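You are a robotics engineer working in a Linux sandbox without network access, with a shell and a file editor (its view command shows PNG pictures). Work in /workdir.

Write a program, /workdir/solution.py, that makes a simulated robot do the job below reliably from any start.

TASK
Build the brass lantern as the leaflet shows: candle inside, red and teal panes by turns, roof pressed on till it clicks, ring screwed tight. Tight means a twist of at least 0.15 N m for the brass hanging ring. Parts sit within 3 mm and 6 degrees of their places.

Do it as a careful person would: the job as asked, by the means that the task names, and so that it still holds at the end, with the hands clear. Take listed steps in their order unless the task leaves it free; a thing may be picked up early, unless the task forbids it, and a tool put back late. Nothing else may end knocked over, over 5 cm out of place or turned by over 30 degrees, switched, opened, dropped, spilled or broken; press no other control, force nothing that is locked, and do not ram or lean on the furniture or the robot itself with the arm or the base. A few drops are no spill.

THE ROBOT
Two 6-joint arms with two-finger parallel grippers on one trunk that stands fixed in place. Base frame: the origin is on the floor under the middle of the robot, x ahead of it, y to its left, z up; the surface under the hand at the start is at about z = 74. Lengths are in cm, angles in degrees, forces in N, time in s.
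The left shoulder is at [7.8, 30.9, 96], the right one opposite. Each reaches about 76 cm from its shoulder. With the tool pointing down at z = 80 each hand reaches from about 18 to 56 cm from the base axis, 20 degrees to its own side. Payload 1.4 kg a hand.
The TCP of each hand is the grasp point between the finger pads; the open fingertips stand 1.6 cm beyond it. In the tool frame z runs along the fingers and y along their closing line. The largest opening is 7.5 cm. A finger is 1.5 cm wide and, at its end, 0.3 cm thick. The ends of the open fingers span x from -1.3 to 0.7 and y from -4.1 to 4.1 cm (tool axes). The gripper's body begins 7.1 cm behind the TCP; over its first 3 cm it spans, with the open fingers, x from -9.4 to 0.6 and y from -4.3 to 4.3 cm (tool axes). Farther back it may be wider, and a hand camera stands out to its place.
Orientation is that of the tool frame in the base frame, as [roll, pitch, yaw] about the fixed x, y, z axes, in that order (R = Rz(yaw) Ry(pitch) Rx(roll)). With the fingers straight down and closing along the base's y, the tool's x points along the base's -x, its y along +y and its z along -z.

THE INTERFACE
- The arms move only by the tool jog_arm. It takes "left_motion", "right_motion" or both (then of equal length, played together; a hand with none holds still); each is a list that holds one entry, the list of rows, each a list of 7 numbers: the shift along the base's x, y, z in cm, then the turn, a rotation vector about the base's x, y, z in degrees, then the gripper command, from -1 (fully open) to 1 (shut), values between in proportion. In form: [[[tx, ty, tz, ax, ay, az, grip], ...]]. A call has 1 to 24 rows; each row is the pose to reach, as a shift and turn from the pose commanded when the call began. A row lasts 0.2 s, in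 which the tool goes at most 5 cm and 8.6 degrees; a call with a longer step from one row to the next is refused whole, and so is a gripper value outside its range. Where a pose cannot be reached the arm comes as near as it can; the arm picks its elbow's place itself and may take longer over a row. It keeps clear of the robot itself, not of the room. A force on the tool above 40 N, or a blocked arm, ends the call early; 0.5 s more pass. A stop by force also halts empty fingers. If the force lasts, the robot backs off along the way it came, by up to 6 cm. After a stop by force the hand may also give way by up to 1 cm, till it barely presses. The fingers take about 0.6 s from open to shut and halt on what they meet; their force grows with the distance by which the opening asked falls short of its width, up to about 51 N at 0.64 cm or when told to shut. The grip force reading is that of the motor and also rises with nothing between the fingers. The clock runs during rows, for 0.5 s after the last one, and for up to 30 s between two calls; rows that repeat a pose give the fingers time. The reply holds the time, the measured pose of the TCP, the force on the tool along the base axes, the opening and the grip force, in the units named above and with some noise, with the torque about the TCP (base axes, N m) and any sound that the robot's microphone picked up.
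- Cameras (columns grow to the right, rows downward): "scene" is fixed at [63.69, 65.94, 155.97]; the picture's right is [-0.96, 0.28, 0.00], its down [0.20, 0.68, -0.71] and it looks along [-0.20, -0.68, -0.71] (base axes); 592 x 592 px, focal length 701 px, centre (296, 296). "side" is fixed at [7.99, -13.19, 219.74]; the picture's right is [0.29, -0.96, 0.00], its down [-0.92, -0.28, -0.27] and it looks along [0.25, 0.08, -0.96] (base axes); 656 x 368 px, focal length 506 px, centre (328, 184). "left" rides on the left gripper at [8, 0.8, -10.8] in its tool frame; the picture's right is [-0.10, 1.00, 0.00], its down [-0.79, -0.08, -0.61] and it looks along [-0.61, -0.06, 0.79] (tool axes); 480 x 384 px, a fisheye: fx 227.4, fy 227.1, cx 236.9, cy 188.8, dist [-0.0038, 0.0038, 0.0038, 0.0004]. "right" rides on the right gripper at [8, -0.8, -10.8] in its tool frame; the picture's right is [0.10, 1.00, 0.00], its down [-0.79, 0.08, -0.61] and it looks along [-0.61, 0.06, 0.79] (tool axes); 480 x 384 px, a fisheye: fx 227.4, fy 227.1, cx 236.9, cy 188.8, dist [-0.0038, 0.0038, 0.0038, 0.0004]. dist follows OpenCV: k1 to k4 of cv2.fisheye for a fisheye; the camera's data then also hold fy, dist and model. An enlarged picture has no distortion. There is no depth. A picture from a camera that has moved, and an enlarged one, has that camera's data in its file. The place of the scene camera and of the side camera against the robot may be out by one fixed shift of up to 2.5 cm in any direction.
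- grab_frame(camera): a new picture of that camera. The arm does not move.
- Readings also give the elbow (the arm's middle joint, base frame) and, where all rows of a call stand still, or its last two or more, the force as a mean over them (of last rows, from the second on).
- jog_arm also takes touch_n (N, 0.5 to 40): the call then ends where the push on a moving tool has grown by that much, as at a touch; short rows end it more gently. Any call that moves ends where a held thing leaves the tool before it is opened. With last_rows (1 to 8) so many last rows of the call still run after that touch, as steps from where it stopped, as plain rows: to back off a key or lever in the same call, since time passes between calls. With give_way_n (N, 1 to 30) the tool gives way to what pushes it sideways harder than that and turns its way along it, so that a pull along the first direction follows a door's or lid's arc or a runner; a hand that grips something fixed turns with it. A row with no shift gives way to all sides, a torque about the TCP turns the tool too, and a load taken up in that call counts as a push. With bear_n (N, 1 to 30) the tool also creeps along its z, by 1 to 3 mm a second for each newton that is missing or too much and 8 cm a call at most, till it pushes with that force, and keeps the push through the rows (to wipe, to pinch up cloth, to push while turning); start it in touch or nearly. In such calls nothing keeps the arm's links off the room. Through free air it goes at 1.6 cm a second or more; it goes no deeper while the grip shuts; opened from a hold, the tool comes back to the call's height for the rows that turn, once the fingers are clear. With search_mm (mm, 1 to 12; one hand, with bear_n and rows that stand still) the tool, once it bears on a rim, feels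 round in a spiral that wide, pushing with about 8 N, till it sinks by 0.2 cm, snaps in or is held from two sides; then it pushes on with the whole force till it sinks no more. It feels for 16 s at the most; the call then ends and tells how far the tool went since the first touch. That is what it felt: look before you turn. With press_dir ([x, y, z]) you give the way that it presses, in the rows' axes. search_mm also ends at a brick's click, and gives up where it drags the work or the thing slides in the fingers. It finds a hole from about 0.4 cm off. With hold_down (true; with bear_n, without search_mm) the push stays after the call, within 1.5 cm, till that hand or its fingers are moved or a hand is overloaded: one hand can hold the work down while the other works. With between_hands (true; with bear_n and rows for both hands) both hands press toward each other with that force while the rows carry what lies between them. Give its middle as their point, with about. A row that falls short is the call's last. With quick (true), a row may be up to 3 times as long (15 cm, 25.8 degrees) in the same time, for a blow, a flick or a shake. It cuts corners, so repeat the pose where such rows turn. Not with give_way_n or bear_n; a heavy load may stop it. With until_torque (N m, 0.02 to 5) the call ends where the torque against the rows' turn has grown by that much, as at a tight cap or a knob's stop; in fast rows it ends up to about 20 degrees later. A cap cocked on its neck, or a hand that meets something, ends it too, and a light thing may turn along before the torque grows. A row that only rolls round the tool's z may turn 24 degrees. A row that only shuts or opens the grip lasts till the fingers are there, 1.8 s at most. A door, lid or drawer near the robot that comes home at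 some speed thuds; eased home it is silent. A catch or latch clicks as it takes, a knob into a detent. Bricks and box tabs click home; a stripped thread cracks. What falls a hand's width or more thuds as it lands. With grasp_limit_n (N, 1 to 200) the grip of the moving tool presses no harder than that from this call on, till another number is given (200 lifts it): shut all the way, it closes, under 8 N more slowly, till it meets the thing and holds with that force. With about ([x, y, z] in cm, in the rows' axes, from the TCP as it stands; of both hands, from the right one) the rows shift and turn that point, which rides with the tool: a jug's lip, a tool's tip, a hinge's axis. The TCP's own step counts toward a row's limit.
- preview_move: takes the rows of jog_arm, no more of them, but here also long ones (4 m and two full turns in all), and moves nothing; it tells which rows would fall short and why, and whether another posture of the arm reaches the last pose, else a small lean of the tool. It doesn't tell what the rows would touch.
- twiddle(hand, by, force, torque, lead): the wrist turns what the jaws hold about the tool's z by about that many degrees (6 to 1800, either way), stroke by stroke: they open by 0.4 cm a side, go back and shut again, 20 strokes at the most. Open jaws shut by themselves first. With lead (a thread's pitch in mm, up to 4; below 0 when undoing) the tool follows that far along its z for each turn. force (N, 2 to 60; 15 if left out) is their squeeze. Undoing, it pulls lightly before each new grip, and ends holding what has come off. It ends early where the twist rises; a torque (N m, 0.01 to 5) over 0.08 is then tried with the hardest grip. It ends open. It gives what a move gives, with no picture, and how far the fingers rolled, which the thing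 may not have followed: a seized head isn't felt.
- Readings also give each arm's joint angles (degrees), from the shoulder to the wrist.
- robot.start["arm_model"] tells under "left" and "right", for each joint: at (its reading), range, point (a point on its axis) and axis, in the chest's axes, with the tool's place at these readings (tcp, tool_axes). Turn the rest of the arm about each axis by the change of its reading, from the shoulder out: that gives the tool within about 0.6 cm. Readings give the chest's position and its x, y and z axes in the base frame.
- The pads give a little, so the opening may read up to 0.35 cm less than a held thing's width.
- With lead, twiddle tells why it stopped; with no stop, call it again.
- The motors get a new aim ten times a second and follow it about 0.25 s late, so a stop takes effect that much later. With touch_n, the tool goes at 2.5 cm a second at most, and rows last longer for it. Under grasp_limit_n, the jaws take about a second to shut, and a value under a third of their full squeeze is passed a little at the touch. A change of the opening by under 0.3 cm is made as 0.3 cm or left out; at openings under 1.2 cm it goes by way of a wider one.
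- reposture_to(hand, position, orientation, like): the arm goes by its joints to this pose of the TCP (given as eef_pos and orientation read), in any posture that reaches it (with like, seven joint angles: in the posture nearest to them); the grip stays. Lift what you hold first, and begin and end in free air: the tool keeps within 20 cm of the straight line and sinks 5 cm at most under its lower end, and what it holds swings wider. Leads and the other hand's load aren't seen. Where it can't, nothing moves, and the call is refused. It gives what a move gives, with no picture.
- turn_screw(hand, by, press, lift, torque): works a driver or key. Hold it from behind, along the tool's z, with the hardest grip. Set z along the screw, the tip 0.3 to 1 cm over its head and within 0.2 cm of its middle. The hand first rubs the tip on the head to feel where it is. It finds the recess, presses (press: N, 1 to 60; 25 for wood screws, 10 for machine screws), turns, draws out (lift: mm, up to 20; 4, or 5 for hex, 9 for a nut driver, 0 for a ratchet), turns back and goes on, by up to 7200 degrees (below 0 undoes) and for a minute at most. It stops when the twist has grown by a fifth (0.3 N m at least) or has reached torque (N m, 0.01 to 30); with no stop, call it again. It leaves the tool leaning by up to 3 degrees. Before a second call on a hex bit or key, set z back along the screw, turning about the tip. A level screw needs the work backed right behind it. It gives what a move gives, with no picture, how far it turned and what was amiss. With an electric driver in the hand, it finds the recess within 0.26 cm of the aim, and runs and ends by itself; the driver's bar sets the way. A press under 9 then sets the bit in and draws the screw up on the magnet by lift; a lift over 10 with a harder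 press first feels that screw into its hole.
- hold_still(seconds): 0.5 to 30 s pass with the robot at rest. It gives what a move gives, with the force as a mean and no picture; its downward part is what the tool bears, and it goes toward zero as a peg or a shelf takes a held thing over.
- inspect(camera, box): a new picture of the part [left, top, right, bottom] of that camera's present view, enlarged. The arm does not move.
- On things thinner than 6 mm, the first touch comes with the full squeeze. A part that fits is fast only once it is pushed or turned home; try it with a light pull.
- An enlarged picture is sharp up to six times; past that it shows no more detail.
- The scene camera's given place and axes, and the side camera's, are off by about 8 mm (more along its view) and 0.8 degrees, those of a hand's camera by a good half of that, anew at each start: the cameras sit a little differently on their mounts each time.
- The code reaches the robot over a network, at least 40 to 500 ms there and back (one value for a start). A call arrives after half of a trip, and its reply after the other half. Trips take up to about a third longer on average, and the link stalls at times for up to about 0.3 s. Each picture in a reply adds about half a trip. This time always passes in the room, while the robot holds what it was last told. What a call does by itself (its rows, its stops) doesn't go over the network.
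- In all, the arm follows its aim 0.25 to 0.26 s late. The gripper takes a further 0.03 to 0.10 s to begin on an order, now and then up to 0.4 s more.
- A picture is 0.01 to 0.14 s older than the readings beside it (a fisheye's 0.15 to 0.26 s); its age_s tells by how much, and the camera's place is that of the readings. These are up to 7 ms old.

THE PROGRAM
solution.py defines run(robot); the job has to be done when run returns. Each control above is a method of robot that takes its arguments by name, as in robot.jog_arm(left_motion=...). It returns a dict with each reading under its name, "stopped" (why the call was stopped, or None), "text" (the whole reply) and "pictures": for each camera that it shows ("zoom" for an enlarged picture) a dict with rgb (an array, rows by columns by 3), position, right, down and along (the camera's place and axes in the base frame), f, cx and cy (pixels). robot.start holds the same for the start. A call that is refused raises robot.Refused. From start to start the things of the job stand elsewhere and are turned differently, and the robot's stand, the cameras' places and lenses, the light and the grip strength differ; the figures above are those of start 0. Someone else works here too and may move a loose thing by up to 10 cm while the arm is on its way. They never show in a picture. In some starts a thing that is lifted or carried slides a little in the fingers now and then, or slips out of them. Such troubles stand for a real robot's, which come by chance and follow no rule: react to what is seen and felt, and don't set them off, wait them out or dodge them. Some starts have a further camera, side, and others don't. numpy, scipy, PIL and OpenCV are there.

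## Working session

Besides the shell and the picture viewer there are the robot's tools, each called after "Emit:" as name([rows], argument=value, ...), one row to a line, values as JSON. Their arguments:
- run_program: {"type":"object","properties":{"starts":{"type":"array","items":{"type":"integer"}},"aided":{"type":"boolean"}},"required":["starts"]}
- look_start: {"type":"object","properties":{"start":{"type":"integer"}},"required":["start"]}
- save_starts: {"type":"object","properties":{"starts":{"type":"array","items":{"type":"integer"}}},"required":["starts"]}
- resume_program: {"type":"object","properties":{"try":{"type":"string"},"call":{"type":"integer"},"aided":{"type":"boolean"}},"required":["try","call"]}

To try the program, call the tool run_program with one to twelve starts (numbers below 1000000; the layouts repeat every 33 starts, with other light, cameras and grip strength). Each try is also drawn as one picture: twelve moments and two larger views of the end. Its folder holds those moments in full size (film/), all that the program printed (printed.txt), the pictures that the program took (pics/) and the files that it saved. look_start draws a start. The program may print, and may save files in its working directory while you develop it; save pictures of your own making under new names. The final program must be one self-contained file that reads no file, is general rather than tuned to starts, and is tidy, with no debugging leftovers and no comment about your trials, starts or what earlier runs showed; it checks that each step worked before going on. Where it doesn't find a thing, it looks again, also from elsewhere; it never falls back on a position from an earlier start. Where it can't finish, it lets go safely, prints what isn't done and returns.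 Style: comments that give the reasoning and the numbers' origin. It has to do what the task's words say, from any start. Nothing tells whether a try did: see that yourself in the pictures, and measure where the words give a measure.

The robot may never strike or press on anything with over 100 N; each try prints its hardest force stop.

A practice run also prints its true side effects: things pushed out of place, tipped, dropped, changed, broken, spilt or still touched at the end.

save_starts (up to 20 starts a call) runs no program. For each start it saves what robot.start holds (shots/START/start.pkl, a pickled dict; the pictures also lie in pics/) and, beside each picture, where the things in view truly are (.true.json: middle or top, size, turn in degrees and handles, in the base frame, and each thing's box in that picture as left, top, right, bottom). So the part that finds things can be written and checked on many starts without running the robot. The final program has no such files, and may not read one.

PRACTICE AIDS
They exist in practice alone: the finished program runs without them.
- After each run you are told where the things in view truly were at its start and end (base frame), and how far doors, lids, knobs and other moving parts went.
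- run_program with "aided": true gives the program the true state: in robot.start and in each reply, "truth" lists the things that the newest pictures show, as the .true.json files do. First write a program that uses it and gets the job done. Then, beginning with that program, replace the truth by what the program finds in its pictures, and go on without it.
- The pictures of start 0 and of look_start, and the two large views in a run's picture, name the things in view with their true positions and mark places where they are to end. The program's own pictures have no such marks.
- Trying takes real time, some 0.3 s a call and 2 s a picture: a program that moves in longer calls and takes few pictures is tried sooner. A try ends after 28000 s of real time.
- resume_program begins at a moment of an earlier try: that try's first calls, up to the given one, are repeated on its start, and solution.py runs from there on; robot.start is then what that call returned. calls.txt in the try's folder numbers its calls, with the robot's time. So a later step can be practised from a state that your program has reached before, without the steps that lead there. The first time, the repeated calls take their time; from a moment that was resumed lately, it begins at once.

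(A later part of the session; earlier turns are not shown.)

```bash
cd /workdir && cat src/9_job.py; cat dev/debug.py dev/r1.py rs.sh ed.py
```

```text
# ---------------------------------------------------------------------------------------------------- assembly

TIGHT = 0.25  # N m beyond what a loose ring reads: the 0.15 asked, and a margin for the reading's error


class Job(Planner):
    """Fetches the parts and puts them in."""

    def post(self, arm, step):
        """Posts the free hand beside the frame, out of the other's way, to watch the part go in."""
        target = apply(self.place("frame"), [0, 0, step.seat[2, 3] + step.depth])
        T = self.vantage(arm, target, 39, 48 * SIDE[arm.hand], 45)
        if T is not None and norm(T[:3, 3] - arm.tool()[:3, 3]) > 3:
            self.reach(arm, T)

    def fetch(self, step):
        name, how = step.name, HOLD[step.name]
        arm, P, G = self.choose_grip(step)
        dbg('grip', arm.hand, 180 - lean_of(G), wrap(yaw_of(P) - arm.heading_to(P)))
        if name == "ring":  # it may be gripped across its loop
            P, G = self.place(name), inv(self.place(name)) @ P @ G
        if arm.hand == step.hand:
            self.post(self.other(arm), step)
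        else:
            self.park(self.other(arm), -50)
        arm.open_to(how.opening)
        self.travel(arm, up(how.approach) @ P @ G)
        P = self.spot(arm.hand, name, P, [0.8, 0.8, 0.2, 0.6, 0.6, 4], 1.5)
        if P is None:
            raise Trouble("the %s isn't where it was" % name)
        arm.descend(P @ G, 0.15)
        arm.shut(how.force)
        dbg('shut', arm.opening, offset(P @ G, arm.tool()))
        if not arm.holds(how.widths):
            raise Trouble("the %s wasn't gripped" % name)
        arm.load = SimpleNamespace(name=name, T=inv(arm.tool()) @ P)
        if "pane" in name:
            self.contents["rack"].pop(0)
        else:
            del self.survey.current[name]
        arm.glide(up(4) @ arm.tool(), 0.6)
        self.check_load(arm)
        return arm

    def check_load(self, arm):
        """Measures how the load now sits in the fingers: it may have slid."""
        load = arm.load
        P = self.spot(arm.hand, load.name, arm.tool() @ load.T, [0.5, 0.5, 0.5, 5, 5, 5], 1.5)
        if P is None or not arm.holds(HOLD[load.name].widths):
            raise Trouble("the %s has slipped" % load.name)
        load.T = inv(arm.tool()) @ P

    def gauge(self, arm):
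        """Where the frame is for this arm, from both hands' pictures of it together with the load."""
        self.check_load(arm)
        F, held = self.place("frame"), arm.tool() @ arm.load.T
        guess = inv(F) @ held
        points = apply(held, SHAPES[arm.load.name].corners())
        info, pull, found = np.diag(1 / np.square([0.3, 0.3, 0.3, 0.5, 0.5, 0.5])), np.zeros(6), False
        for camera in SIDE:
            view = self.zoom(camera, np.r_[points, points - [0, 0, 5]], 2.0)
            part = view and self.locate(view, arm.load.name, held, [0.3, 0.3, 0.3, 0.6, 0.6, 0.6], 1.0)
            frame = part and self.locate(view, "frame", F, [0.4, 0.4, 0.2, 0.3, 0.3, 2], 1.0)
            if frame:
                seen = inv(frame.T) @ part.T
                weight = inv(inv(part.info) + carried(seen) @ inv(frame.info) @ carried(seen).T + SCATTER / 4)
                dbg('  gauge', camera, offset(guess, seen), np.sqrt(np.diag(inv(weight)))[:3])
                info, pull, found = info + weight, pull + weight @ offset(guess, seen), True
        if not found:
            raise Trouble("the frame isn't where it was")
        return held @ inv(nudge(guess, np.linalg.solve(info, pull)))

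    def hover(self, arm, step, P, tip=(0, 0, 0)):
        """Brings the load to P in the frame, its point tip to a millimetre. Gives the frame's pose for this arm."""
        self.travel(arm, self.place("frame") @ up(1.3) @ P @ inv(arm.load.T))
        self.post(self.other(arm), step)
        F = self.gauge(arm)
        T = F @ P @ inv(arm.load.T)
        if self.hands_apart(arm, [T, up(-step.depth) @ T]) < 3:
            self.park(self.other(arm))
        arm.glide(T, 0.5)
        arm.settle(T, 0.1, apply(arm.load.T, tip), 6)
        dbg(' hover', offset(F @ P, arm.tool() @ arm.load.T), 'room', arm.room(T), 'lag', arm.lag())
        return F

    def lower(self, arm, seat, height, speed, slack):
        """Lowers the load to height over its seat. It is caught on something if it stays more than slack above."""
        arm.glide(up(height) @ seat @ inv(arm.load.T), speed)
        for _ in range(2):  # the joints' friction alone can hold it up by half a centimetre
            left = offset(seat, arm.tool() @ arm.load.T)[2] - height
            dbg(' lower', height, offset(seat, arm.tool() @ arm.load.T), arm.force)
            if left < slack:
                return
            arm.follow([up(-0.5) @ arm.tool()] * 2, arm.lag())
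        raise Trouble("the %s caught on its way in" % arm.load.name)

    def put_candle(self, arm, step, seat):
        seat = self.hover(arm, step, up(step.depth + 0.5) @ seat) @ seat
        self.lower(arm, seat, 1.6, 0.7, 1.0)
        arm.settle(up(1.5) @ seat @ inv(arm.load.T), 0.12, arm.load.T[:3, 3])
        self.lower(arm, seat, -0.2, 0.3, 0.6)  # the cup's rim would stop it 0.9 cm up
        arm.let_go(0.8)

    def put_pane(self, arm, step, seat):
        """Its width has under a millimetre of play, so one corner goes in first and feels for the groove's floor."""
        def cornerwise(side, roll, aside, sunk):
            corner = pose([0, side * PANE_WIDTH / 2, 0])
            return seat @ pose([0, side * aside, step.depth - sunk]) @ corner @ pose(R=rot([-side * roll, 0, 0])) @ inv(corner)

        side = max((-1, 1), key=lambda s: arm.room(self.place("frame") @ cornerwise(s, 14, 0, -1.8) @ inv(arm.load.T)))
        F = self.hover(arm, step, cornerwise(side, 14, -0.25, -0.4), [0, side * PANE_WIDTH / 2, 0])
        G = inv(arm.load.T)
        self.lower(arm, F @ cornerwise(side, 14, -0.25, 0.75), 0, 0.3, 0.4)
        arm.follow([F @ cornerwise(side, *stage) @ G for stage in (
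            (14, 0, 0.75), (14, 0.2, 0.75), (11, 0.25, 0.8), (8, 0.3, 0.85), (5, 0.3, 0.95), (2, 0.25, 1.1), (0, 0.1, 1.4))], arm.lag())
        self.lower(arm, F @ seat, step.depth - 2, 0.3, 0.9)
        # The fingers stop just over the posts, and the grooves guide the pane the rest of the way.
        overlap = PANE_HEIGHT - apply(G, fingers_shape(arm.opening).corners())[:, 2].min()
        self.lower(arm, F @ seat, overlap + 0.45, 0.6, 1.0)
        arm.let_go(1.0)

    def put_roof(self, arm, step, seat):
        seat = self.hover(arm, step, up(step.depth + 0.4) @ seat) @ seat
        self.lower(arm, seat, -0.2, 0.3, 0.65)
        rest = offset(self.gauge(arm) @ step.seat, arm.tool() @ arm.load.T)
        dbg(' rest', rest[:3], lean_of(arm.tool() @ arm.load.T))
        if rest[2] > 0.45 or lean_of(arm.tool() @ arm.load.T) > 2.5:  # it rests on its catches 0.15 cm up
            raise Trouble("the roof sits on a post")
        arm.let_go(2.0)

    def put_bead(self, arm, step, seat):
        seat = self.hover(arm, step, up(step.depth + 0.35) @ seat) @ seat
        self.lower(arm, seat, step.depth - 1.2, 0.25, 0.7)
        self.lower(arm, seat, 0.3, 0.3, 0.7)
        arm.let_go(1.5)

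    def put_ring(self, arm, step, seat):
        """It sinks 0.35 cm over the stud before the thread begins; a first short turn makes that take."""
        seat = self.hover(arm, step, up(step.depth + 0.35) @ seat @ spin(20)) @ seat
        self.lower(arm, seat @ spin(20), -0.2, 0.2, 0.8)
        rest = offset(self.gauge(arm) @ step.seat, arm.tool() @ arm.load.T)
        dbg(' rest', rest[:3], lean_of(arm.tool() @ arm.load.T))
        if rest[2] > 0.58 or norm(rest[:2]) > 0.2:
            raise Trouble("the ring missed the stud")
        arm.twist((arm.tool() @ arm.load.T)[:3, 3], -45, 2)
        self.ring_yaw = yaw_of(arm.tool() @ arm.load.T)
        arm.let_go(6.5 - arm.opening)

    def press_roof(self):
        """Grips the neck anew, with the tool as upright as will reach, and presses harder until the roof snaps in."""
        options = [(tilt + 12 * (arm.hand == "left"), arm, P, grip("roof", tilt))
                   for arm in self.arms.values() for tilt in range(10, 46, 3)
                   for P in facing(arm, self.place("frame") @ up(ROOF_SEAT + 0.1), 60)
                   if arm.room(P @ grip("roof", tilt)) > 1.5 and arm.room(up(2) @ P @ grip("roof", tilt)) > 0.4]
        if not options:
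            raise Trouble("the roof can't be pressed on where the frame stands")
        _, arm, P, G = min(options, key=lambda option: option[0])
        dbg('press', arm.hand, 180 - lean_of(G))
        self.straddle(arm, "roof", P, G)
        P = self.spot(arm.hand, "roof", P, [0.4, 0.4, 0.3, 0.5, 0.5, 2], 1.0)
        if P is None:
            raise Trouble("the roof isn't on the frame")
        arm.settle(P @ G, 0.17)
        arm.shut(200)
        if not arm.holds(HOLD["roof"].widths):
            raise Trouble("the roof's neck wasn't gripped")
        T, arm.heard = arm.tool(), ""
        for force in (12, 20, 24, 28, 32, 36):  # push fits need up to 24 N, and the joints' friction takes some
            arm.glide(T, lead=arm.yields([0, 0, -force]), rows=4)
            dbg(' press', force, offset(T, arm.tool()), arm.force)
            if "snap" in arm.heard or "click" in arm.heard:
                arm.glide(T, lead=0.0, rows=4)
                return arm.let_go(2.5)
        raise Trouble("the roof didn't click")

    def straddle(self, arm, name, P, G):
        """Brings the open fingers round a part on the lantern's axis, for grip G in its pose P."""
        if norm(offset(arm.tool(), P @ G)[:3]) > 2:
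            self.post(self.other(arm), self.todo[0])
            arm.open_to(6.5)
            # Upright, the tool can't rise far enough to come down over the top.
            rise = up(HOLD[name].approach)
            above = [rise @ facing(arm, P, 15)[0] @ grip(name, tilt) for tilt in range(30, 70, 5)]
            above = next((T for T in above if arm.room(T) > 0.8), above[-1])
            self.travel(arm, above)
            self.confirm_place("frame", self.other(arm))
            arm.descend(inv(rise) @ above, 0.5)
        arm.glide(P @ G, 1.8, 0.0)

    def choose_stroke(self, P):
        """The arm and grip that turn a ring at P farthest, and how far they get to either side of the arm's heading."""
        options = []
        for arm, tilt in itertools.product(self.arms.values(), range(25, 66, 5)):
            ahead, G = pose(P[:3, 3]) @ spin(arm.heading_to(P)), grip("ring", tilt)
            within = itertools.takewhile(lambda a: arm.room(ahead @ spin(a) @ G, ahead @ spin(-a) @ G) > 1.3,
                                         range(0, 73, 2))
            span = max(within, default=0) - 8  # tightening may need a little more
            options.append((span - tilt / 5 - 8 * (norm(offset(arm.tool(), P @ G)[:3]) > 2), arm, G, span))
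        return max(options, key=lambda option: option[0])[1:]

    def screw_ring(self):
        """Turns the ring home, half a turn a grip.

        The loop is gripped flat, since an edgewise grip slips before the ring is tight. The wrist manages some 130
        degrees; the fingers turn the ring on by the rest as they shut on it.
        """
        P = self.place("frame") @ up(RING_SEAT + 0.2)
        arm, G, span = self.choose_stroke(P)
        heading, loose = arm.heading_to(P), [0.1]  # loose: the torques read while the ring runs freely
        dbg('screw', arm.hand, 180 - lean_of(G), span)
        self.park(self.other(arm), -30)

        def start():
            return min(span, wrap(self.ring_yaw - heading + span - 110, 180) + 110 - span)

        for _ in range(14):  # the thread has three turns
            angle = start()
            self.straddle(arm, "ring", pose(P[:3, 3]) @ spin(heading + angle), G)
            P = self.spot_ring(arm, P)
            if abs(start() - angle) > 12:
                continue
            arm.settle(pose(P[:3, 3]) @ spin(heading + angle) @ G, 0.17)
            arm.shut(40)
            dbg('stroke', angle, wrap(self.ring_yaw - heading - angle, 180), arm.opening, arm.torque, arm.force)
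            if arm.opening < 0.3:  # its wire is 0.7 cm thick
                raise Trouble("the ring's loop wasn't gripped")
            tight = self.stroke(arm, P[:3, 3], angle + span, loose)
            self.ring_yaw = heading_of(arm.tool())
            arm.let_go(6)
            if tight:
                return
        raise Trouble("the ring doesn't get tight")

    def spot_ring(self, arm, P):
        """The pose of the ring near P. If it isn't turned as it was left, all turns are tried."""
        for turns in ((0,), range(0, 180, 15)):
            seen = self.spot(arm.hand, "ring", pose(P[:3, 3]) @ spin(self.ring_yaw), [0.4, 0.4, 0.3, 0.5, 0.5, 5], 1.0, turns)
            if seen is not None:
                self.ring_yaw = yaw_of(seen)
                return seen
        raise Trouble("the ring isn't on the stud")

    def stroke(self, arm, axis, angle, loose):
        """Turns the gripped ring clockwise by angle, unless it gets tight before. Says whether it did.

        The torque is only steady at rest. Between readings the lantern turns along on the table long before the
        thread could strip.
        """
        legs = int(angle / 35) + 1
        for leg in range(legs + 1):
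            friction = np.clip(np.median(loose), 0.03, 0.1)
            if leg:
                arm.twist(axis, -angle / legs, 1.5)
                loose.append(arm.torque[2])
                dbg(' loose', arm.torque, arm.force)
            if arm.torque[2] > friction + 0.1:
                return self.tighten(arm, axis, friction)
        return False

    def tighten(self, arm, axis, friction):
        """Small slow steps tell a seated ring from noise. A growing push keeps the lantern from turning along."""
        T = arm.tool()
        for k in range(1, 7):
            arm.glide(pose(axis) @ spin(-1.4 * k) @ pose(-axis) @ T, lead=arm.yields([0, 0, -1.5 * k]), rows=3)
            dbg(' tighten', k, arm.torque, arm.force, arm.opening, wrap(heading_of(arm.tool()) - heading_of(T)), friction)
            if arm.torque[2] - friction > TIGHT:
                return True
        return False

    def insert(self, step):
        if step.name not in ("bead", "ring"):  # under the roof the posts can't be gripped
            self.arrange()
        arm = self.loaded() or self.fetch(step)
        F, G = self.place("frame"), inv(arm.load.T)

        def ease(seat):
            T = F @ up(step.depth + 2) @ seat @ G
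            return min(2.5, arm.room(T)) - abs(wrap(heading_of(T) - arm.heading_to(T))) / 100

        seat = max((step.seat @ spin(a) for a in range(0, 360, step.period)), key=ease)
        getattr(self, "put_" + step.name.split()[-1])(arm, step, seat)
        self.contents["frame"].append((step.name, step.seat))

    def confirm(self, step):
        """Checks that the part sits in its seat now that the hands are off it."""
        for arm in self.arms.values():
            self.withdraw(arm)
        watcher = max(self.arms.values(), key=lambda arm: norm(offset(self.place("frame"), arm.tool())[:2]))
        self.confirm_place("frame", watcher)
        P = self.place("frame") @ step.seat
        if step.name == "ring":
            P = pose(P[:3, 3]) @ spin(self.ring_yaw)
        for camera in (watcher.hand, self.other(watcher).hand, "scene"):
            if self.spot(camera, step.name, P, [0.2, 0.2, 0.3, 0.5, 0.5, 0.5], 1.0) is not None:
                return
        dbg('UNCONFIRMED')

    def advance(self):
        """Does what is left of the next step."""
        step = self.todo[0]
        if not step.placed:
            self.insert(step)
            step.placed = True
        if not step.fast:
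            {"roof": self.press_roof, "ring": self.screw_ring}[step.name]()
            step.fast = True
        self.confirm(step)
        self.todo.pop(0)

    def recover(self):
        for arm in self.arms.values():
            if arm.load and not arm.holds(HOLD[arm.load.name].widths):
                dbg('DROPPED', arm.load.name, arm.tool()[:3, 3])
                self.park(arm)
                [self.wide(c) for c in self.pictures]
                raise KeyError
            if not arm.load and arm.grip > 0.9:
                arm.let_go(1.5)
            self.withdraw(arm)
        for arm in self.arms.values():
            self.park(arm)
        for name in list(self.survey.current):
            if not any(self.sight(camera, name, self.place(name)) for camera in self.pictures):
                self.find(name)

    def build(self):
        self.take_stock()
        troubles = 0
        while self.todo:
            dbg('=====', self.todo[0].name)
            try:
                if troubles:
                    self.recover()
                self.advance()
                troubles = 0
            except Trouble as trouble:
                dbg('TROUBLE', trouble)
                print(trouble)
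                troubles += 1
                if troubles > 3:
                    raise
        for arm in self.arms.values():
            self.park(arm)
        print("done")


def run(robot):
    Job(robot).build()

# ======== development harness ========
import time as _time, pickle as _pickle, traceback as _tb, os as _os
np.set_printoptions(precision=2,suppress=True,linewidth=200)
_log=open('log.txt','w'); _os.makedirs('fit',exist_ok=True); _os.makedirs('dump',exist_ok=True)
class _R:
    n=0; t=0; truth={}
    def __init__(s,r): s.r=r; s.start=r.start; s.Refused=r.Refused; s.rec=[]; _R.me=s; s.tr(r.start)
    def tr(s,o):
        if o.get('truth'): _R.last=o['truth']
        for t in o.get('truth') or []: _R.truth[t['name']]=t
    def __getattr__(s,k):
        def f(**kw):
            _snap(); _R.n+=1
            o=getattr(s.r,k)(**kw); _R.t=o.get('time_s',_R.t); s.tr(o)
            s.rec.append((k,kw,{**o,'pictures':{c:{a:b for a,b in p.items() if a!='rgb'} for c,p in o['pictures'].items()}}))
            extra=[l for l in o['text'].split('\n') if k in('jog_arm','hold_still','twiddle','preview_move') and not l.startswith(('every row','left_','right_','time_s','chest','stops so far','left joints allow','right joints allow'))]
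            if extra: dbg('!!',k,extra)
            return o
        return f
def dbg(*a): print('[%d %.0fs]'%(_R.n,_R.t),*[round(float(x),2) if isinstance(x,(float,np.floating)) else x for x in a],file=_log,flush=True)
_vi=View.__init__
def _vinit(s,*a): _vi(s,*a); s.n=_R.n; s.best={}; s.args=a
View.__init__=_vinit
def _draw(s,shape,f):
    key=len(shape.ends)
    if True:
        s.best[key]=(f.quality,s.outline(shape,f.T,5,True))
        im=cv2.resize(s.rgb,None,fx=1.5,fy=1.5,interpolation=cv2.INTER_CUBIC)
        for q,o in s.best.values():
            for u,out in zip(o.pixels,o.outer): cv2.circle(im,tuple(np.rint(((u+.5)*1.5-.5)*16).astype(int).tolist()),14,(0,255,0) if out else (0,200,255),-1,cv2.LINE_AA,4)
        if s.camera in SIDE: im=np.ascontiguousarray(im[::-1,::-1])
        cv2.putText(im,'%d %s '%(s.n,s.camera)+' '.join('%.2f'%q for q,o in s.best.values()),(5,28),0,1,(255,255,0),2)
        cv2.imwrite('fit/%04d.jpg'%s.n,im[...,::-1],[1,80])
    return f
_fit=View.fit
def _vfit(s,shape,guesses,spread,reach):
    f=_fit(s,shape,guesses,spread,reach); _draw(s,shape,f)
    _pickle.dump((s.args,s.blockers.astype('f4'),vars(shape),guesses,spread,reach,vars(f)),open('dump/%04d_%d.pkl'%(s.n,len(shape.ends)),'wb'))
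    return f
View.fit=_vfit
_TN={'frame':'brass lantern frame','roof':'brass lantern roof','candle':'short battery candle','bead':'red glass bead','ring':'brass hanging ring','rack':'pane rack'}
_add=Survey.add
def _sadd(s,view,name,fit):
    _add(s,view,name,fit); g=s.sightings[-1]
    m=norm(s.miss(g,np.r_[s.value[g.camera],s.value.get(g.key,[])]))
    t=_R.truth.get(_TN.get(name)); e=''
    if t: v=s.value[g.key]; e=np.r_[v[:2]-t['centre'][:2],wrap(v[2]-t['yaw']-90*(name=='rack'),PERIOD[name] or 1e-3)]
    dbg('  seen',view.camera,name,'q',fit.quality,'miss',m,s.value.get(g.key,''),e)
Survey.add=_sadd
def _trace(cls,name):
    f=getattr(cls,name)
    def g(s,*a,**k):
        d=[getattr(x,'hand',x) for x in a if isinstance(x,(str,int,float,Arm))]
        if name!='sight': dbg('>',name,*d)
        try: r=f(s,*a,**k)
        except Trouble as e: dbg('TROUBLE in',name,e); raise
        if r is False: dbg('  FALSE',name,*d)
        return r
    setattr(cls,name,g)
for _n in ('sight','find'): _trace(Bench,_n)
for _n in globals().get('TRACE',()):
    if hasattr(Job,_n): _trace(Job,_n)
_JOB=[]
_ji=Job.__init__
def _jinit(s,robot):
    _ji(s,robot); _JOB.append(s)
Job.__init__=_jinit
_os.makedirs('snap',exist_ok=True)
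def _snap():
    if not _JOB: return
    j=_JOB[0]; cut=lambda o,*k:{a:b for a,b in vars(o).items() if a not in k}
    pics={c:{**p,'rgb':np.broadcast_to(np.uint8(0),p['rgb'].shape[:2]+(0,)).copy()} for c,p in j.pictures.items()}
    _pickle.dump(({**cut(j,'robot','survey','arms'),'pictures':pics},vars(j.survey),{h:cut(a,'robot','survey') for h,a in j.arms.items()}),open('snap/%d.pkl'%_R.n,'wb'))
def restore(robot,blob):
    import base64,zlib
    J,S,A=_pickle.loads(zlib.decompress(base64.b64decode(blob)))
    j=Job.__new__(Job); vars(j).update(J); j.robot=robot; j.survey=Survey.__new__(Survey); vars(j.survey).update(S); j.arms={}
    for h in A:
        a=j.arms[h]=Arm.__new__(Arm); vars(a).update(A[h]); a.robot=robot; a.survey=j.survey
    _JOB.append(j); return j
_run=run
def run(robot):
    r=_R(robot); t=_time.time(); c=_time.process_time()
    try: _run(r)
    except Exception: dbg(_tb.format_exc()); print(_tb.format_exc()[-120:])
    dbg('real',_time.time()-t,'cpu',_time.process_time()-c)
    _pickle.dump((robot.start,r.rec),open('rec.pkl','wb'))
def run(robot):
    j=restore(robot,BLOB)
    for s in j.todo:
        if not hasattr(s,'placed'): s.placed=False; s.fast=s.name not in('roof','ring')
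    j.take_stock=lambda:None
    _JOB.clear()
    j.build()
#!/bin/bash
# rs.sh TRY CALL script.py : build that resumes from a snapshot (script defines run using restore(robot,BLOB))
cd /workdir; python3 -c "
import base64,zlib;print('BLOB=%r'%base64.b64encode(zlib.compress(open('runs/$1/snap/$2.pkl','rb').read())))" > /tmp/blob.py; ./mk.sh /tmp/blob.py $3
def sub(f,*pairs):
    import glob
    p,=glob.glob('/workdir/src/%s*.py'%f) if isinstance(f,int) else [f]; s=open(p).read()
    for a,b in zip(pairs[::2],pairs[1::2]):
        assert s.count(a)==1,(s.count(a),a)
        s=s.replace(a,b)
    open(p,'w').write(s)
def between(n,a,b,new):
    import glob
    p,=glob.glob('/workdir/src/%d*.py'%n); s=open(p).read()
    assert s.count(a)==1,(s.count(a),a)
    i=s.index(a); j=s.index(b,i) if b else len(s)
    open(p,'w').write(s[:i]+new+s[j:])
```

```bash
cd /workdir && ls runs | tail -30 && ls runs/016_start6 runs/016_start6/film && for s in 6 7 10; do ls runs/016_start$s/pics | tail -8; tail -12 runs/016_start$s/log.txt; done
```

```text
007_start18
008_start1
008_start12
008_start8
009_start2
010_start2
010_start8
010_start9
011_start8
011_start9
012_start8
012_start9
013_start9
014_start0
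014_start1
014_start12
014_start13
015_start1
016_start10
016_start11
016_start14
016_start15
016_start16
016_start17
016_start19
016_start3
016_start4
016_start5
016_start6
016_start7
runs/016_start6:
calls.txt
dump
film
film.png
fit
log.txt
pics
printed.txt
rec.pkl
snap
solution.py

runs/016_start6/film:
00_0s.png
01_24s.png
02_41s.png
03_70s.png
04_94s.png
05_111s.png
06_141s.png
07_171s.png
08_214s.png
09_266s.png
10_317s.png
11_359s.png
317_scene.json
317_scene.png
318_right.json
318_right.png
319_left.json
319_left.png
320_side.json
320_side.png
         ~~~~^^^
  File "solution.py", line 1629, in run
    Job(robot).build()
    ~~~~~~~~~~~~~~~~^^
  File "solution.py", line 1614, in build
    self.recover()
    ~~~~~~~~~~~~^^
  File "solution.py", line 1597, in recover
    raise KeyError
KeyError

[284 358s] real 725.61 cpu 32.5
370_scene.json
370_scene.png
371_right.json
371_right.png
372_left.json
372_left.png
373_side.json
373_side.png
         ~~~~^^^
  File "solution.py", line 1629, in run
    Job(robot).build()
    ~~~~~~~~~~~~~~~~^^
  File "solution.py", line 1614, in build
    self.recover()
    ~~~~~~~~~~~~^^
  File "solution.py", line 1597, in recover
    raise KeyError
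KeyError

[330 519s] real 933.83 cpu 39.11
306_scene.json
306_scene.png
307_right.json
307_right.png
308_left.json
308_left.png
309_side.json
309_side.png
         ~~~~^^^
  File "solution.py", line 1629, in run
    Job(robot).build()
    ~~~~~~~~~~~~~~~~^^
  File "solution.py", line 1614, in build
    self.recover()
    ~~~~~~~~~~~~^^
  File "solution.py", line 1597, in recover
    raise KeyError
KeyError

[271 414s] real 740.34 cpu 33.51
```

```bash
cd /workdir && cat mont.py && python3 mont.py /tmp/m.png 4 0.8 runs/016_start6/pics/3{17,18,19,20}_*.png runs/016_start7/pics/37{0,1,2,3}_*.png runs/016_start10/pics/30{6,7,8,9}_*.png
```

```text
import sys
from PIL import Image
def mont(files,out,nc,scale=1.0):
    ims=[Image.open(f).convert('RGB') for f in files]
    ims=[i.resize((int(i.width*scale),int(i.height*scale)),Image.LANCZOS) for i in ims]
    w=max(i.width for i in ims);h=max(i.height for i in ims)
    im=Image.new('RGB',(w*nc,h*((len(ims)+nc-1)//nc)))
    for k,i in enumerate(ims): im.paste(i,(w*(k%nc),h*(k//nc)))
    im.save(out)
if __name__=='__main__':
    mont(sys.argv[4:],sys.argv[1],int(sys.argv[2]),float(sys.argv[3]))
```

View /tmp/m.png

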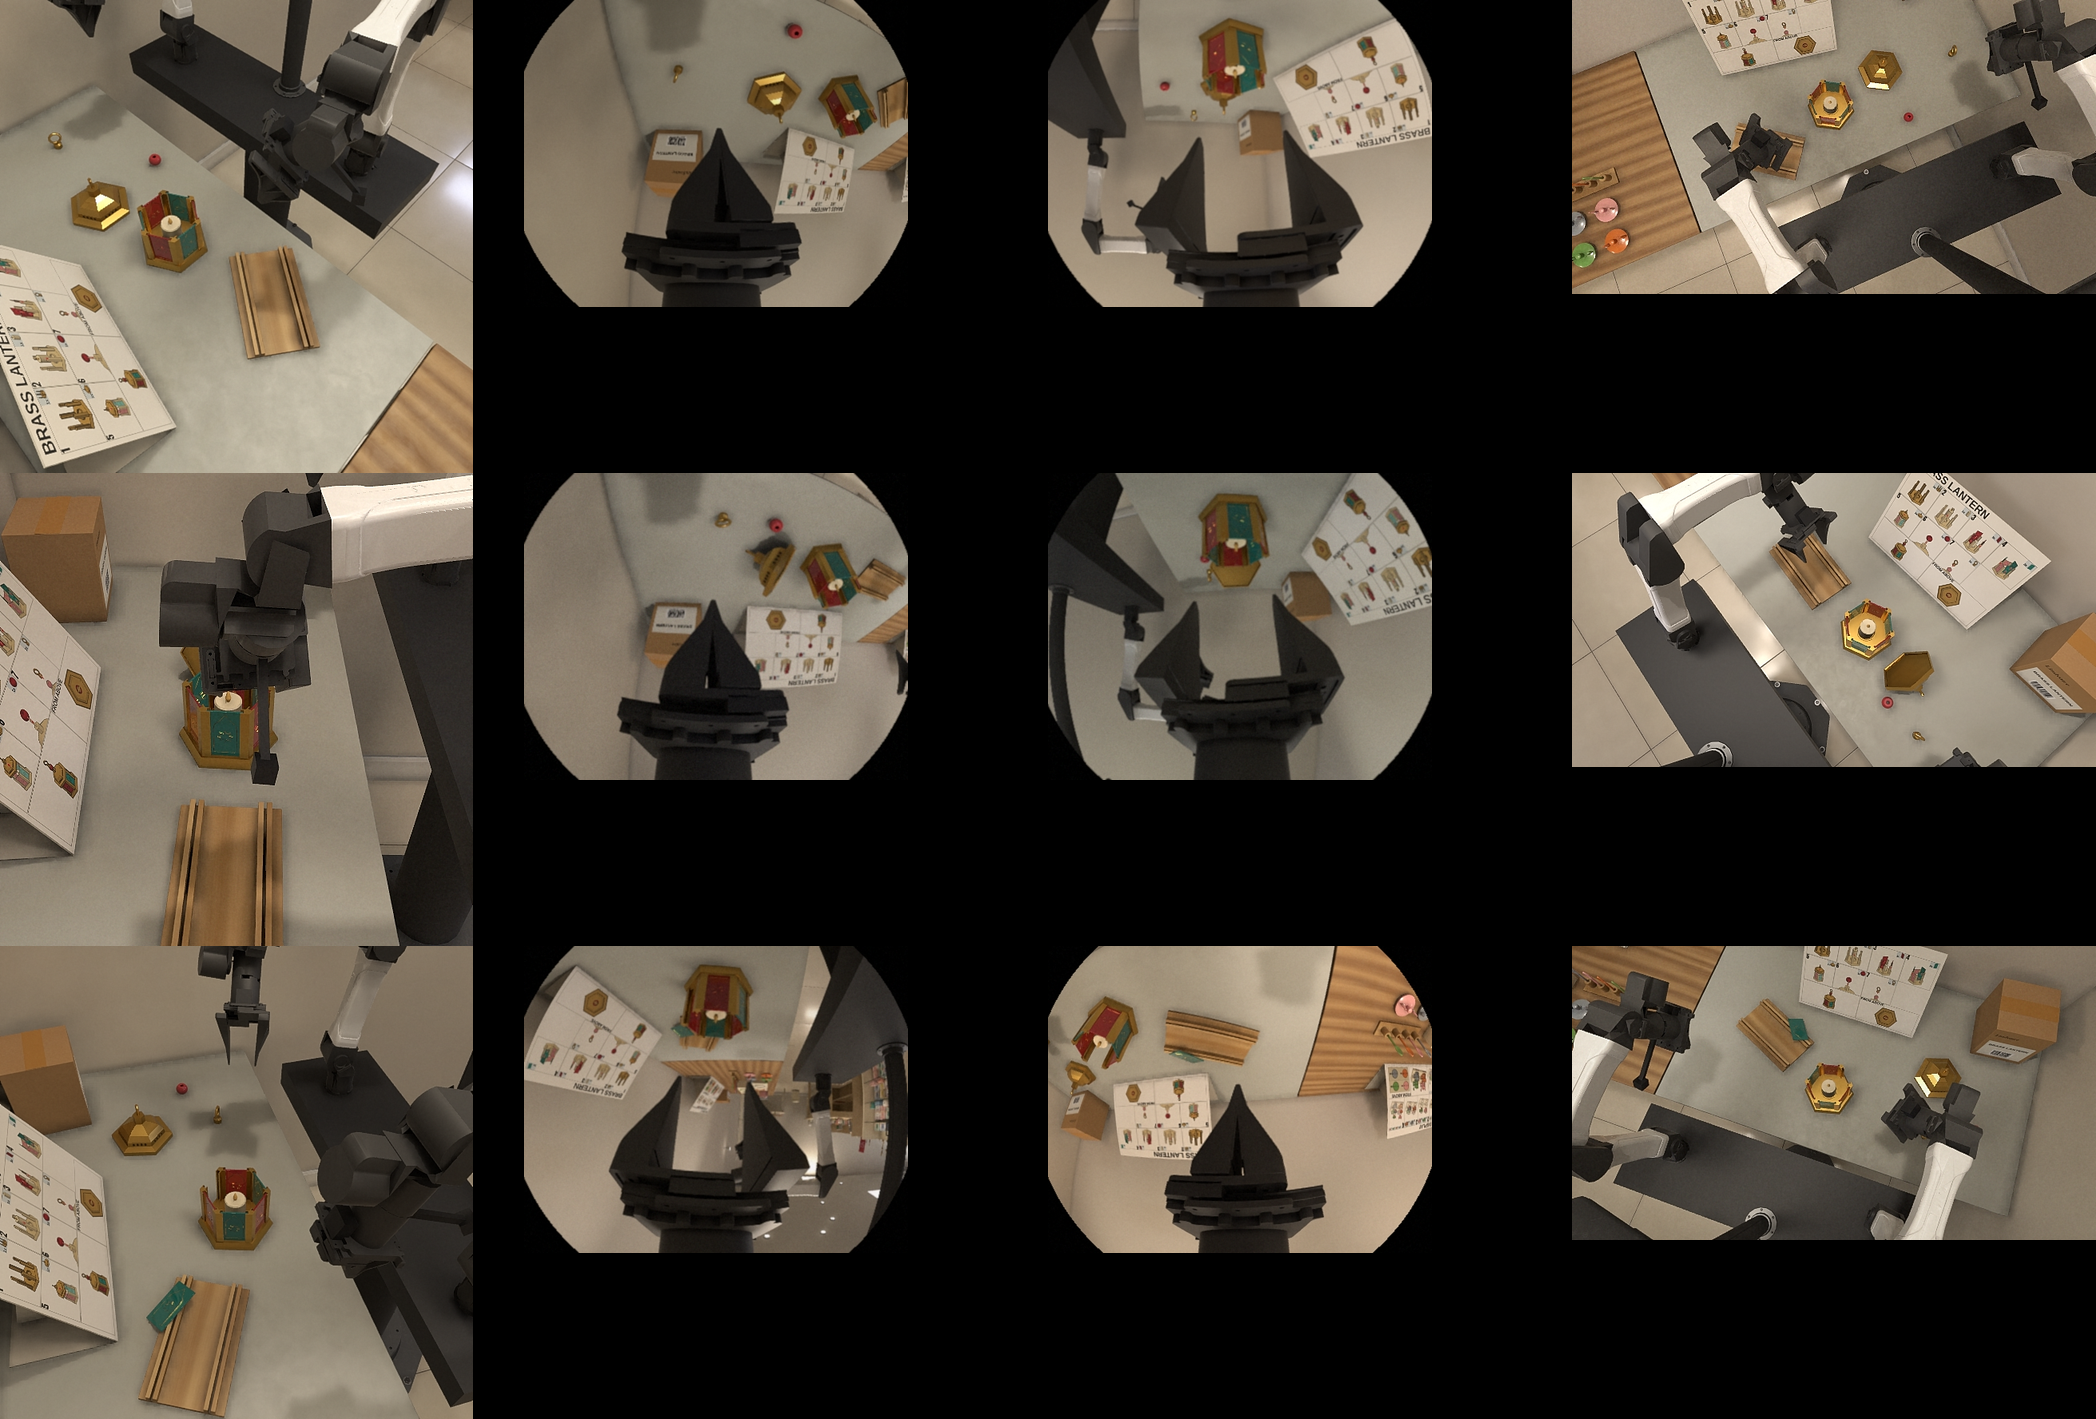

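```bash
cd /workdir && grep -c UNCONF runs/016_*/log.txt runs/014_*/log.txt; cat dev/slides.py; python3 dev/slides.py 016 014 | cut -c1-170; head -50 runs/016_start10/log.txt | cut -c1-150; ls runs/016_start10/pics | head -70 | tr '\n' ' '
```

```text
runs/016_start10/log.txt:0
runs/016_start11/log.txt:0
runs/016_start14/log.txt:0
runs/016_start15/log.txt:0
runs/016_start16/log.txt:0
runs/016_start17/log.txt:0
runs/016_start19/log.txt:0
runs/016_start3/log.txt:1
runs/016_start4/log.txt:0
runs/016_start5/log.txt:0
runs/016_start6/log.txt:0
runs/016_start7/log.txt:0
runs/014_start0/log.txt:0
runs/014_start1/log.txt:0
runs/014_start12/log.txt:0
runs/014_start13/log.txt:0
import glob,re,sys,numpy as np
n=0
for f in sorted(sum((glob.glob('/workdir/runs/%s_*/log.txt'%a) for a in sys.argv[1:]),[])):
    hand=None; held=False
    for l in open(f):
        m=re.search(r'===== (.*)',l)
        if m: part=m.group(1)
        m=re.search(r'\] grip (\w+)',l)
        if m: hand=m.group(1); held=False
        if '] shut' in l: held=True; n+=1; t0=l.split(']')[0]
        if 'seen' in l or 'screw' in l or '] press' in l: held=False
        m=re.search(r'locate (\w+) (.*?) ([\d.]+) ([\d.]+) \[(.*)\]',l)
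        if m and held and m.group(1)==hand and m.group(2)==part:
            d=np.array(m.group(5).split(),float)
            if np.abs(d[:3]).max()>.3 or np.abs(d[3:]).max()>2: print(f.split('/')[-2],t0,l.strip())
print(n)
016_start11 [147 174s [153 183s]    locate left red pane 0.85 0.9 [ 0.    0.14 -0.44  0.74  0.16  0.2 ]
016_start11 [234 297s [240 307s]    locate left teal pane 0.81 0.91 [-0.02 -0.03 -0.37 -0.1   0.1   0.01]
016_start14 [117 180s [119 183s]    locate left red pane 0.91 0.86 [ 0.04  0.07  0.06 -0.11  2.84  0.48]
016_start15 [200 280s [202 282s]    locate left red pane 0.92 0.93 [ 0.29 -0.05 -1.22  0.07 -1.81 -0.46]
016_start15 [341 504s [348 516s]    locate left teal pane 0.91 0.9 [ 0.08  0.06 -0.59  0.32 -0.39 -0.23]
016_start15 [373 552s [380 564s]    locate left teal pane 0.9 0.89 [-0.    0.05 -0.42  0.33 -0.26 -0.01]
016_start15 [409 607s [411 610s]    locate right roof 0.85 0.96 [-0.49  0.13 -0.04 -0.19  2.28 -0.03]
016_start19 [302 438s [304 440s]    locate right roof 0.83 0.97 [-0.32 -0.09  0.33 -0.51  0.67 -0.3 ]
016_start7 [286 449s [293 461s]    locate left teal pane 0.88 0.89 [-0.01 -0.05 -0.42 -0.34  0.16  0.48]
016_start7 [319 505s [321 507s]    locate right roof 0.56 0.91 [-0.04 -0.19 -1.82 -0.43 -3.41 -0.44]
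151
[8 6s] > find frame
[9 6s]   seen scene frame q 0.86 miss 0.18 [39.16 -8.09  8.78] [ 0.56 -1.09  0.78]
[10 6s]   seen scene frame q 0.89 miss 0.19 [39.16 -8.1   8.79] [ 0.56 -1.1   0.79]
[11 6s]   seen right frame q 0.83 miss 0.08 [38.41 -6.98  8.38] [-0.19  0.02  0.38]
[12 6s]   seen left frame q 0.85 miss 0.1 [39.04 -7.01  8.29] [ 0.44 -0.01  0.29]
[13 6s]   seen side frame q 0.87 miss 0.05 [38.83 -7.06  8.16] [ 0.23 -0.06  0.16]
[13 6s] > find roof
[14 6s]   seen scene roof q 0.9 miss 0.5 [ 55.67 -37.36  47.76] [ 0.27  0.14 -0.24]
[14 6s] > find rack
[15 6s]   seen side rack q 0.8 miss 0.94 [ 52.92  20.02 -25.84] [ 0.32 -0.08  0.16]
[15 6s] > find candle
[16 6s]   seen side candle q 0.89 miss 1.15 [ 36.06 -25.55  -0.15] [ 0.36 -0.05  0.  ]
[18 16s]   seen left None q 0.91 miss 0.55  
[22 22s]   seen left frame q 0.83 miss 2.41 [38.8  -6.97  8.14] [0.2  0.03 0.14]
[25 26s]   seen left frame q 0.87 miss 0.76 [38.81 -6.97  8.14] [0.21 0.03 0.14]
[28 31s]   seen left frame q 0.81 miss 2.94 [38.81 -6.98  8.17] [0.21 0.02 0.17]
[31 36s]   seen left frame q 0.86 miss 1.78 [38.81 -6.98  8.17] [0.21 0.02 0.17]
[34 39s]   seen left frame q 0.85 miss 1.56 [38.81 -6.98  8.17] [0.21 0.02 0.17]
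[38 46s]   seen right None q 0.9 miss 0.51  
[42 51s]   seen right frame q 0.88 miss 2.34 [38.69 -7.06  8.24] [ 0.09 -0.06  0.24]
[45 56s]   seen right frame q 0.85 miss 2.09 [38.72 -7.06  8.27] [ 0.12 -0.06  0.27]
[48 60s]   seen right frame q 0.88 miss 1.85 [38.71 -7.04  8.24] [ 0.11 -0.04  0.24]
[51 65s]   seen right frame q 0.77 miss 1.15 [38.7  -7.04  8.23] [ 0.1  -0.04  0.23]
[54 70s]   seen right frame q 0.85 miss 2.46 [38.7  -7.03  8.23] [ 0.1  -0.03  0.23]
[60 75s] > find bead
[61 75s]   seen scene bead q 0.82 miss 1.84 [ 42.2  -53.4   -0.54] [ 0.1 -0.1 -0. ]
[61 75s] > find ring
[62 75s]   FALSE sight scene ring
[63 75s]   FALSE sight left ring
[64 75s]   FALSE sight right ring
[65 75s]   FALSE sight side ring
[66 75s]   FALSE sight side ring
[67 75s]   seen scene ring q 0.86 miss 0.44 [ 35.26 -38.41  65.54] [0.06 0.09 0.54]
[67 75s] ===== candle
[67 75s] short [0.   5.11 0.   0.   0.   6.76 0.   0.   0.   0.  ]
[67 75s] goal [40.  -4.5] -15.42 [0. 0. 0. 0. 0. 0. 0. 0. 0. 0.]
[71 90s]   seen left frame q 0.81 miss 0.38 [38.6  -7.18  8.17] [ 0.   -0.18  0.17]
[74 96s] post left 1.56 [40.  -4.5] -15.42
[83 108s]   seen left frame q 0.85 miss 0.59 [ 39.06  -4.65 -16.54] [-0.04 -0.15  0.46]
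[85 114s] short [0.   0.   0.   0.   0.   0.56 0.   0.   0.   0.  ]
[85 114s] goal [39.06 -4.65] -16.34 [0. 0. 0. 0. 0. 0. 0. 0. 0. 0.]
[85 114s] grip right 20.0 6.34
[91 124s]    locate right candle 0.85 1.0 [-0.25  0.14  0.07 -0.22 -0.06 -0.  ]
[96 134s] shut 4.34 [-0.05  0.07  0.05  0.17  0.06 -0.02]
[98 136s]    locate right candle 0.83 0.93 [ 0.04  0.04  0.01  0.04  0.14 -0.02]
[101 142s]    locate right candle 0.82 0.93 [-0.03  0.03  0.02 -0.01 -0.01 -0.01]
[102 142s]    locate left candle 0.86 0.61 [-0.13  0.02 -0.26 -0.08  0.24  0.  ]
[102 142s]    locate left frame 0.9 0.54 [-0.15  0.17 -0.19  0.28  0.11 -0.12]
[102 142s]   gauge left [-0.07 -0.14 -0.07 -0.38  0.28  0.12] [0.03 0.08 0.05]
[103 142s]    locate right candle 0.82 0.93 [-0.   -0.   -0.   -0.03  0.03 -0.  ]
000_left.json 000_left.png 000_right.json 000_right.png 000_scene.json 000_scene.png 000_side.json 000_side.png 006_scene.json 006_scene.png 007_right.json 007_right.png 008_left.json 008_left.png 009_side.json 009_side.png 010_zoom.json 010_zoom.png 011_zoom.json 011_zoom.png 012_zoom.json 012_zoom.png 013_zoom.json 013_zoom.png 014_zoom.json 014_zoom.png 016_zoom.json 016_zoom.png 017_zoom.json 017_zoom.png 018_zoom.json 018_zoom.png 020_zoom.json 020_zoom.png 025_zoom.json 025_zoom.png 029_zoom.json 029_zoom.png 033_zoom.json 033_zoom.png 036_zoom.json 036_zoom.png 040_zoom.json 040_zoom.png 045_zoom.json 045_zoom.png 050_zoom.json 050_zoom.png 053_zoom.json 053_zoom.png 057_zoom.json 057_zoom.png 061_zoom.json 061_zoom.png 064_zoom.json 064_zoom.png 068_scene.json 068_scene.png 069_right.json 069_right.png 070_left.json 070_left.png 071_side.json 071_side.png 072_zoom.json 072_zoom.png 073_zoom.json 073_zoom.png 074_zoom.json 074_zoom.png 
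```

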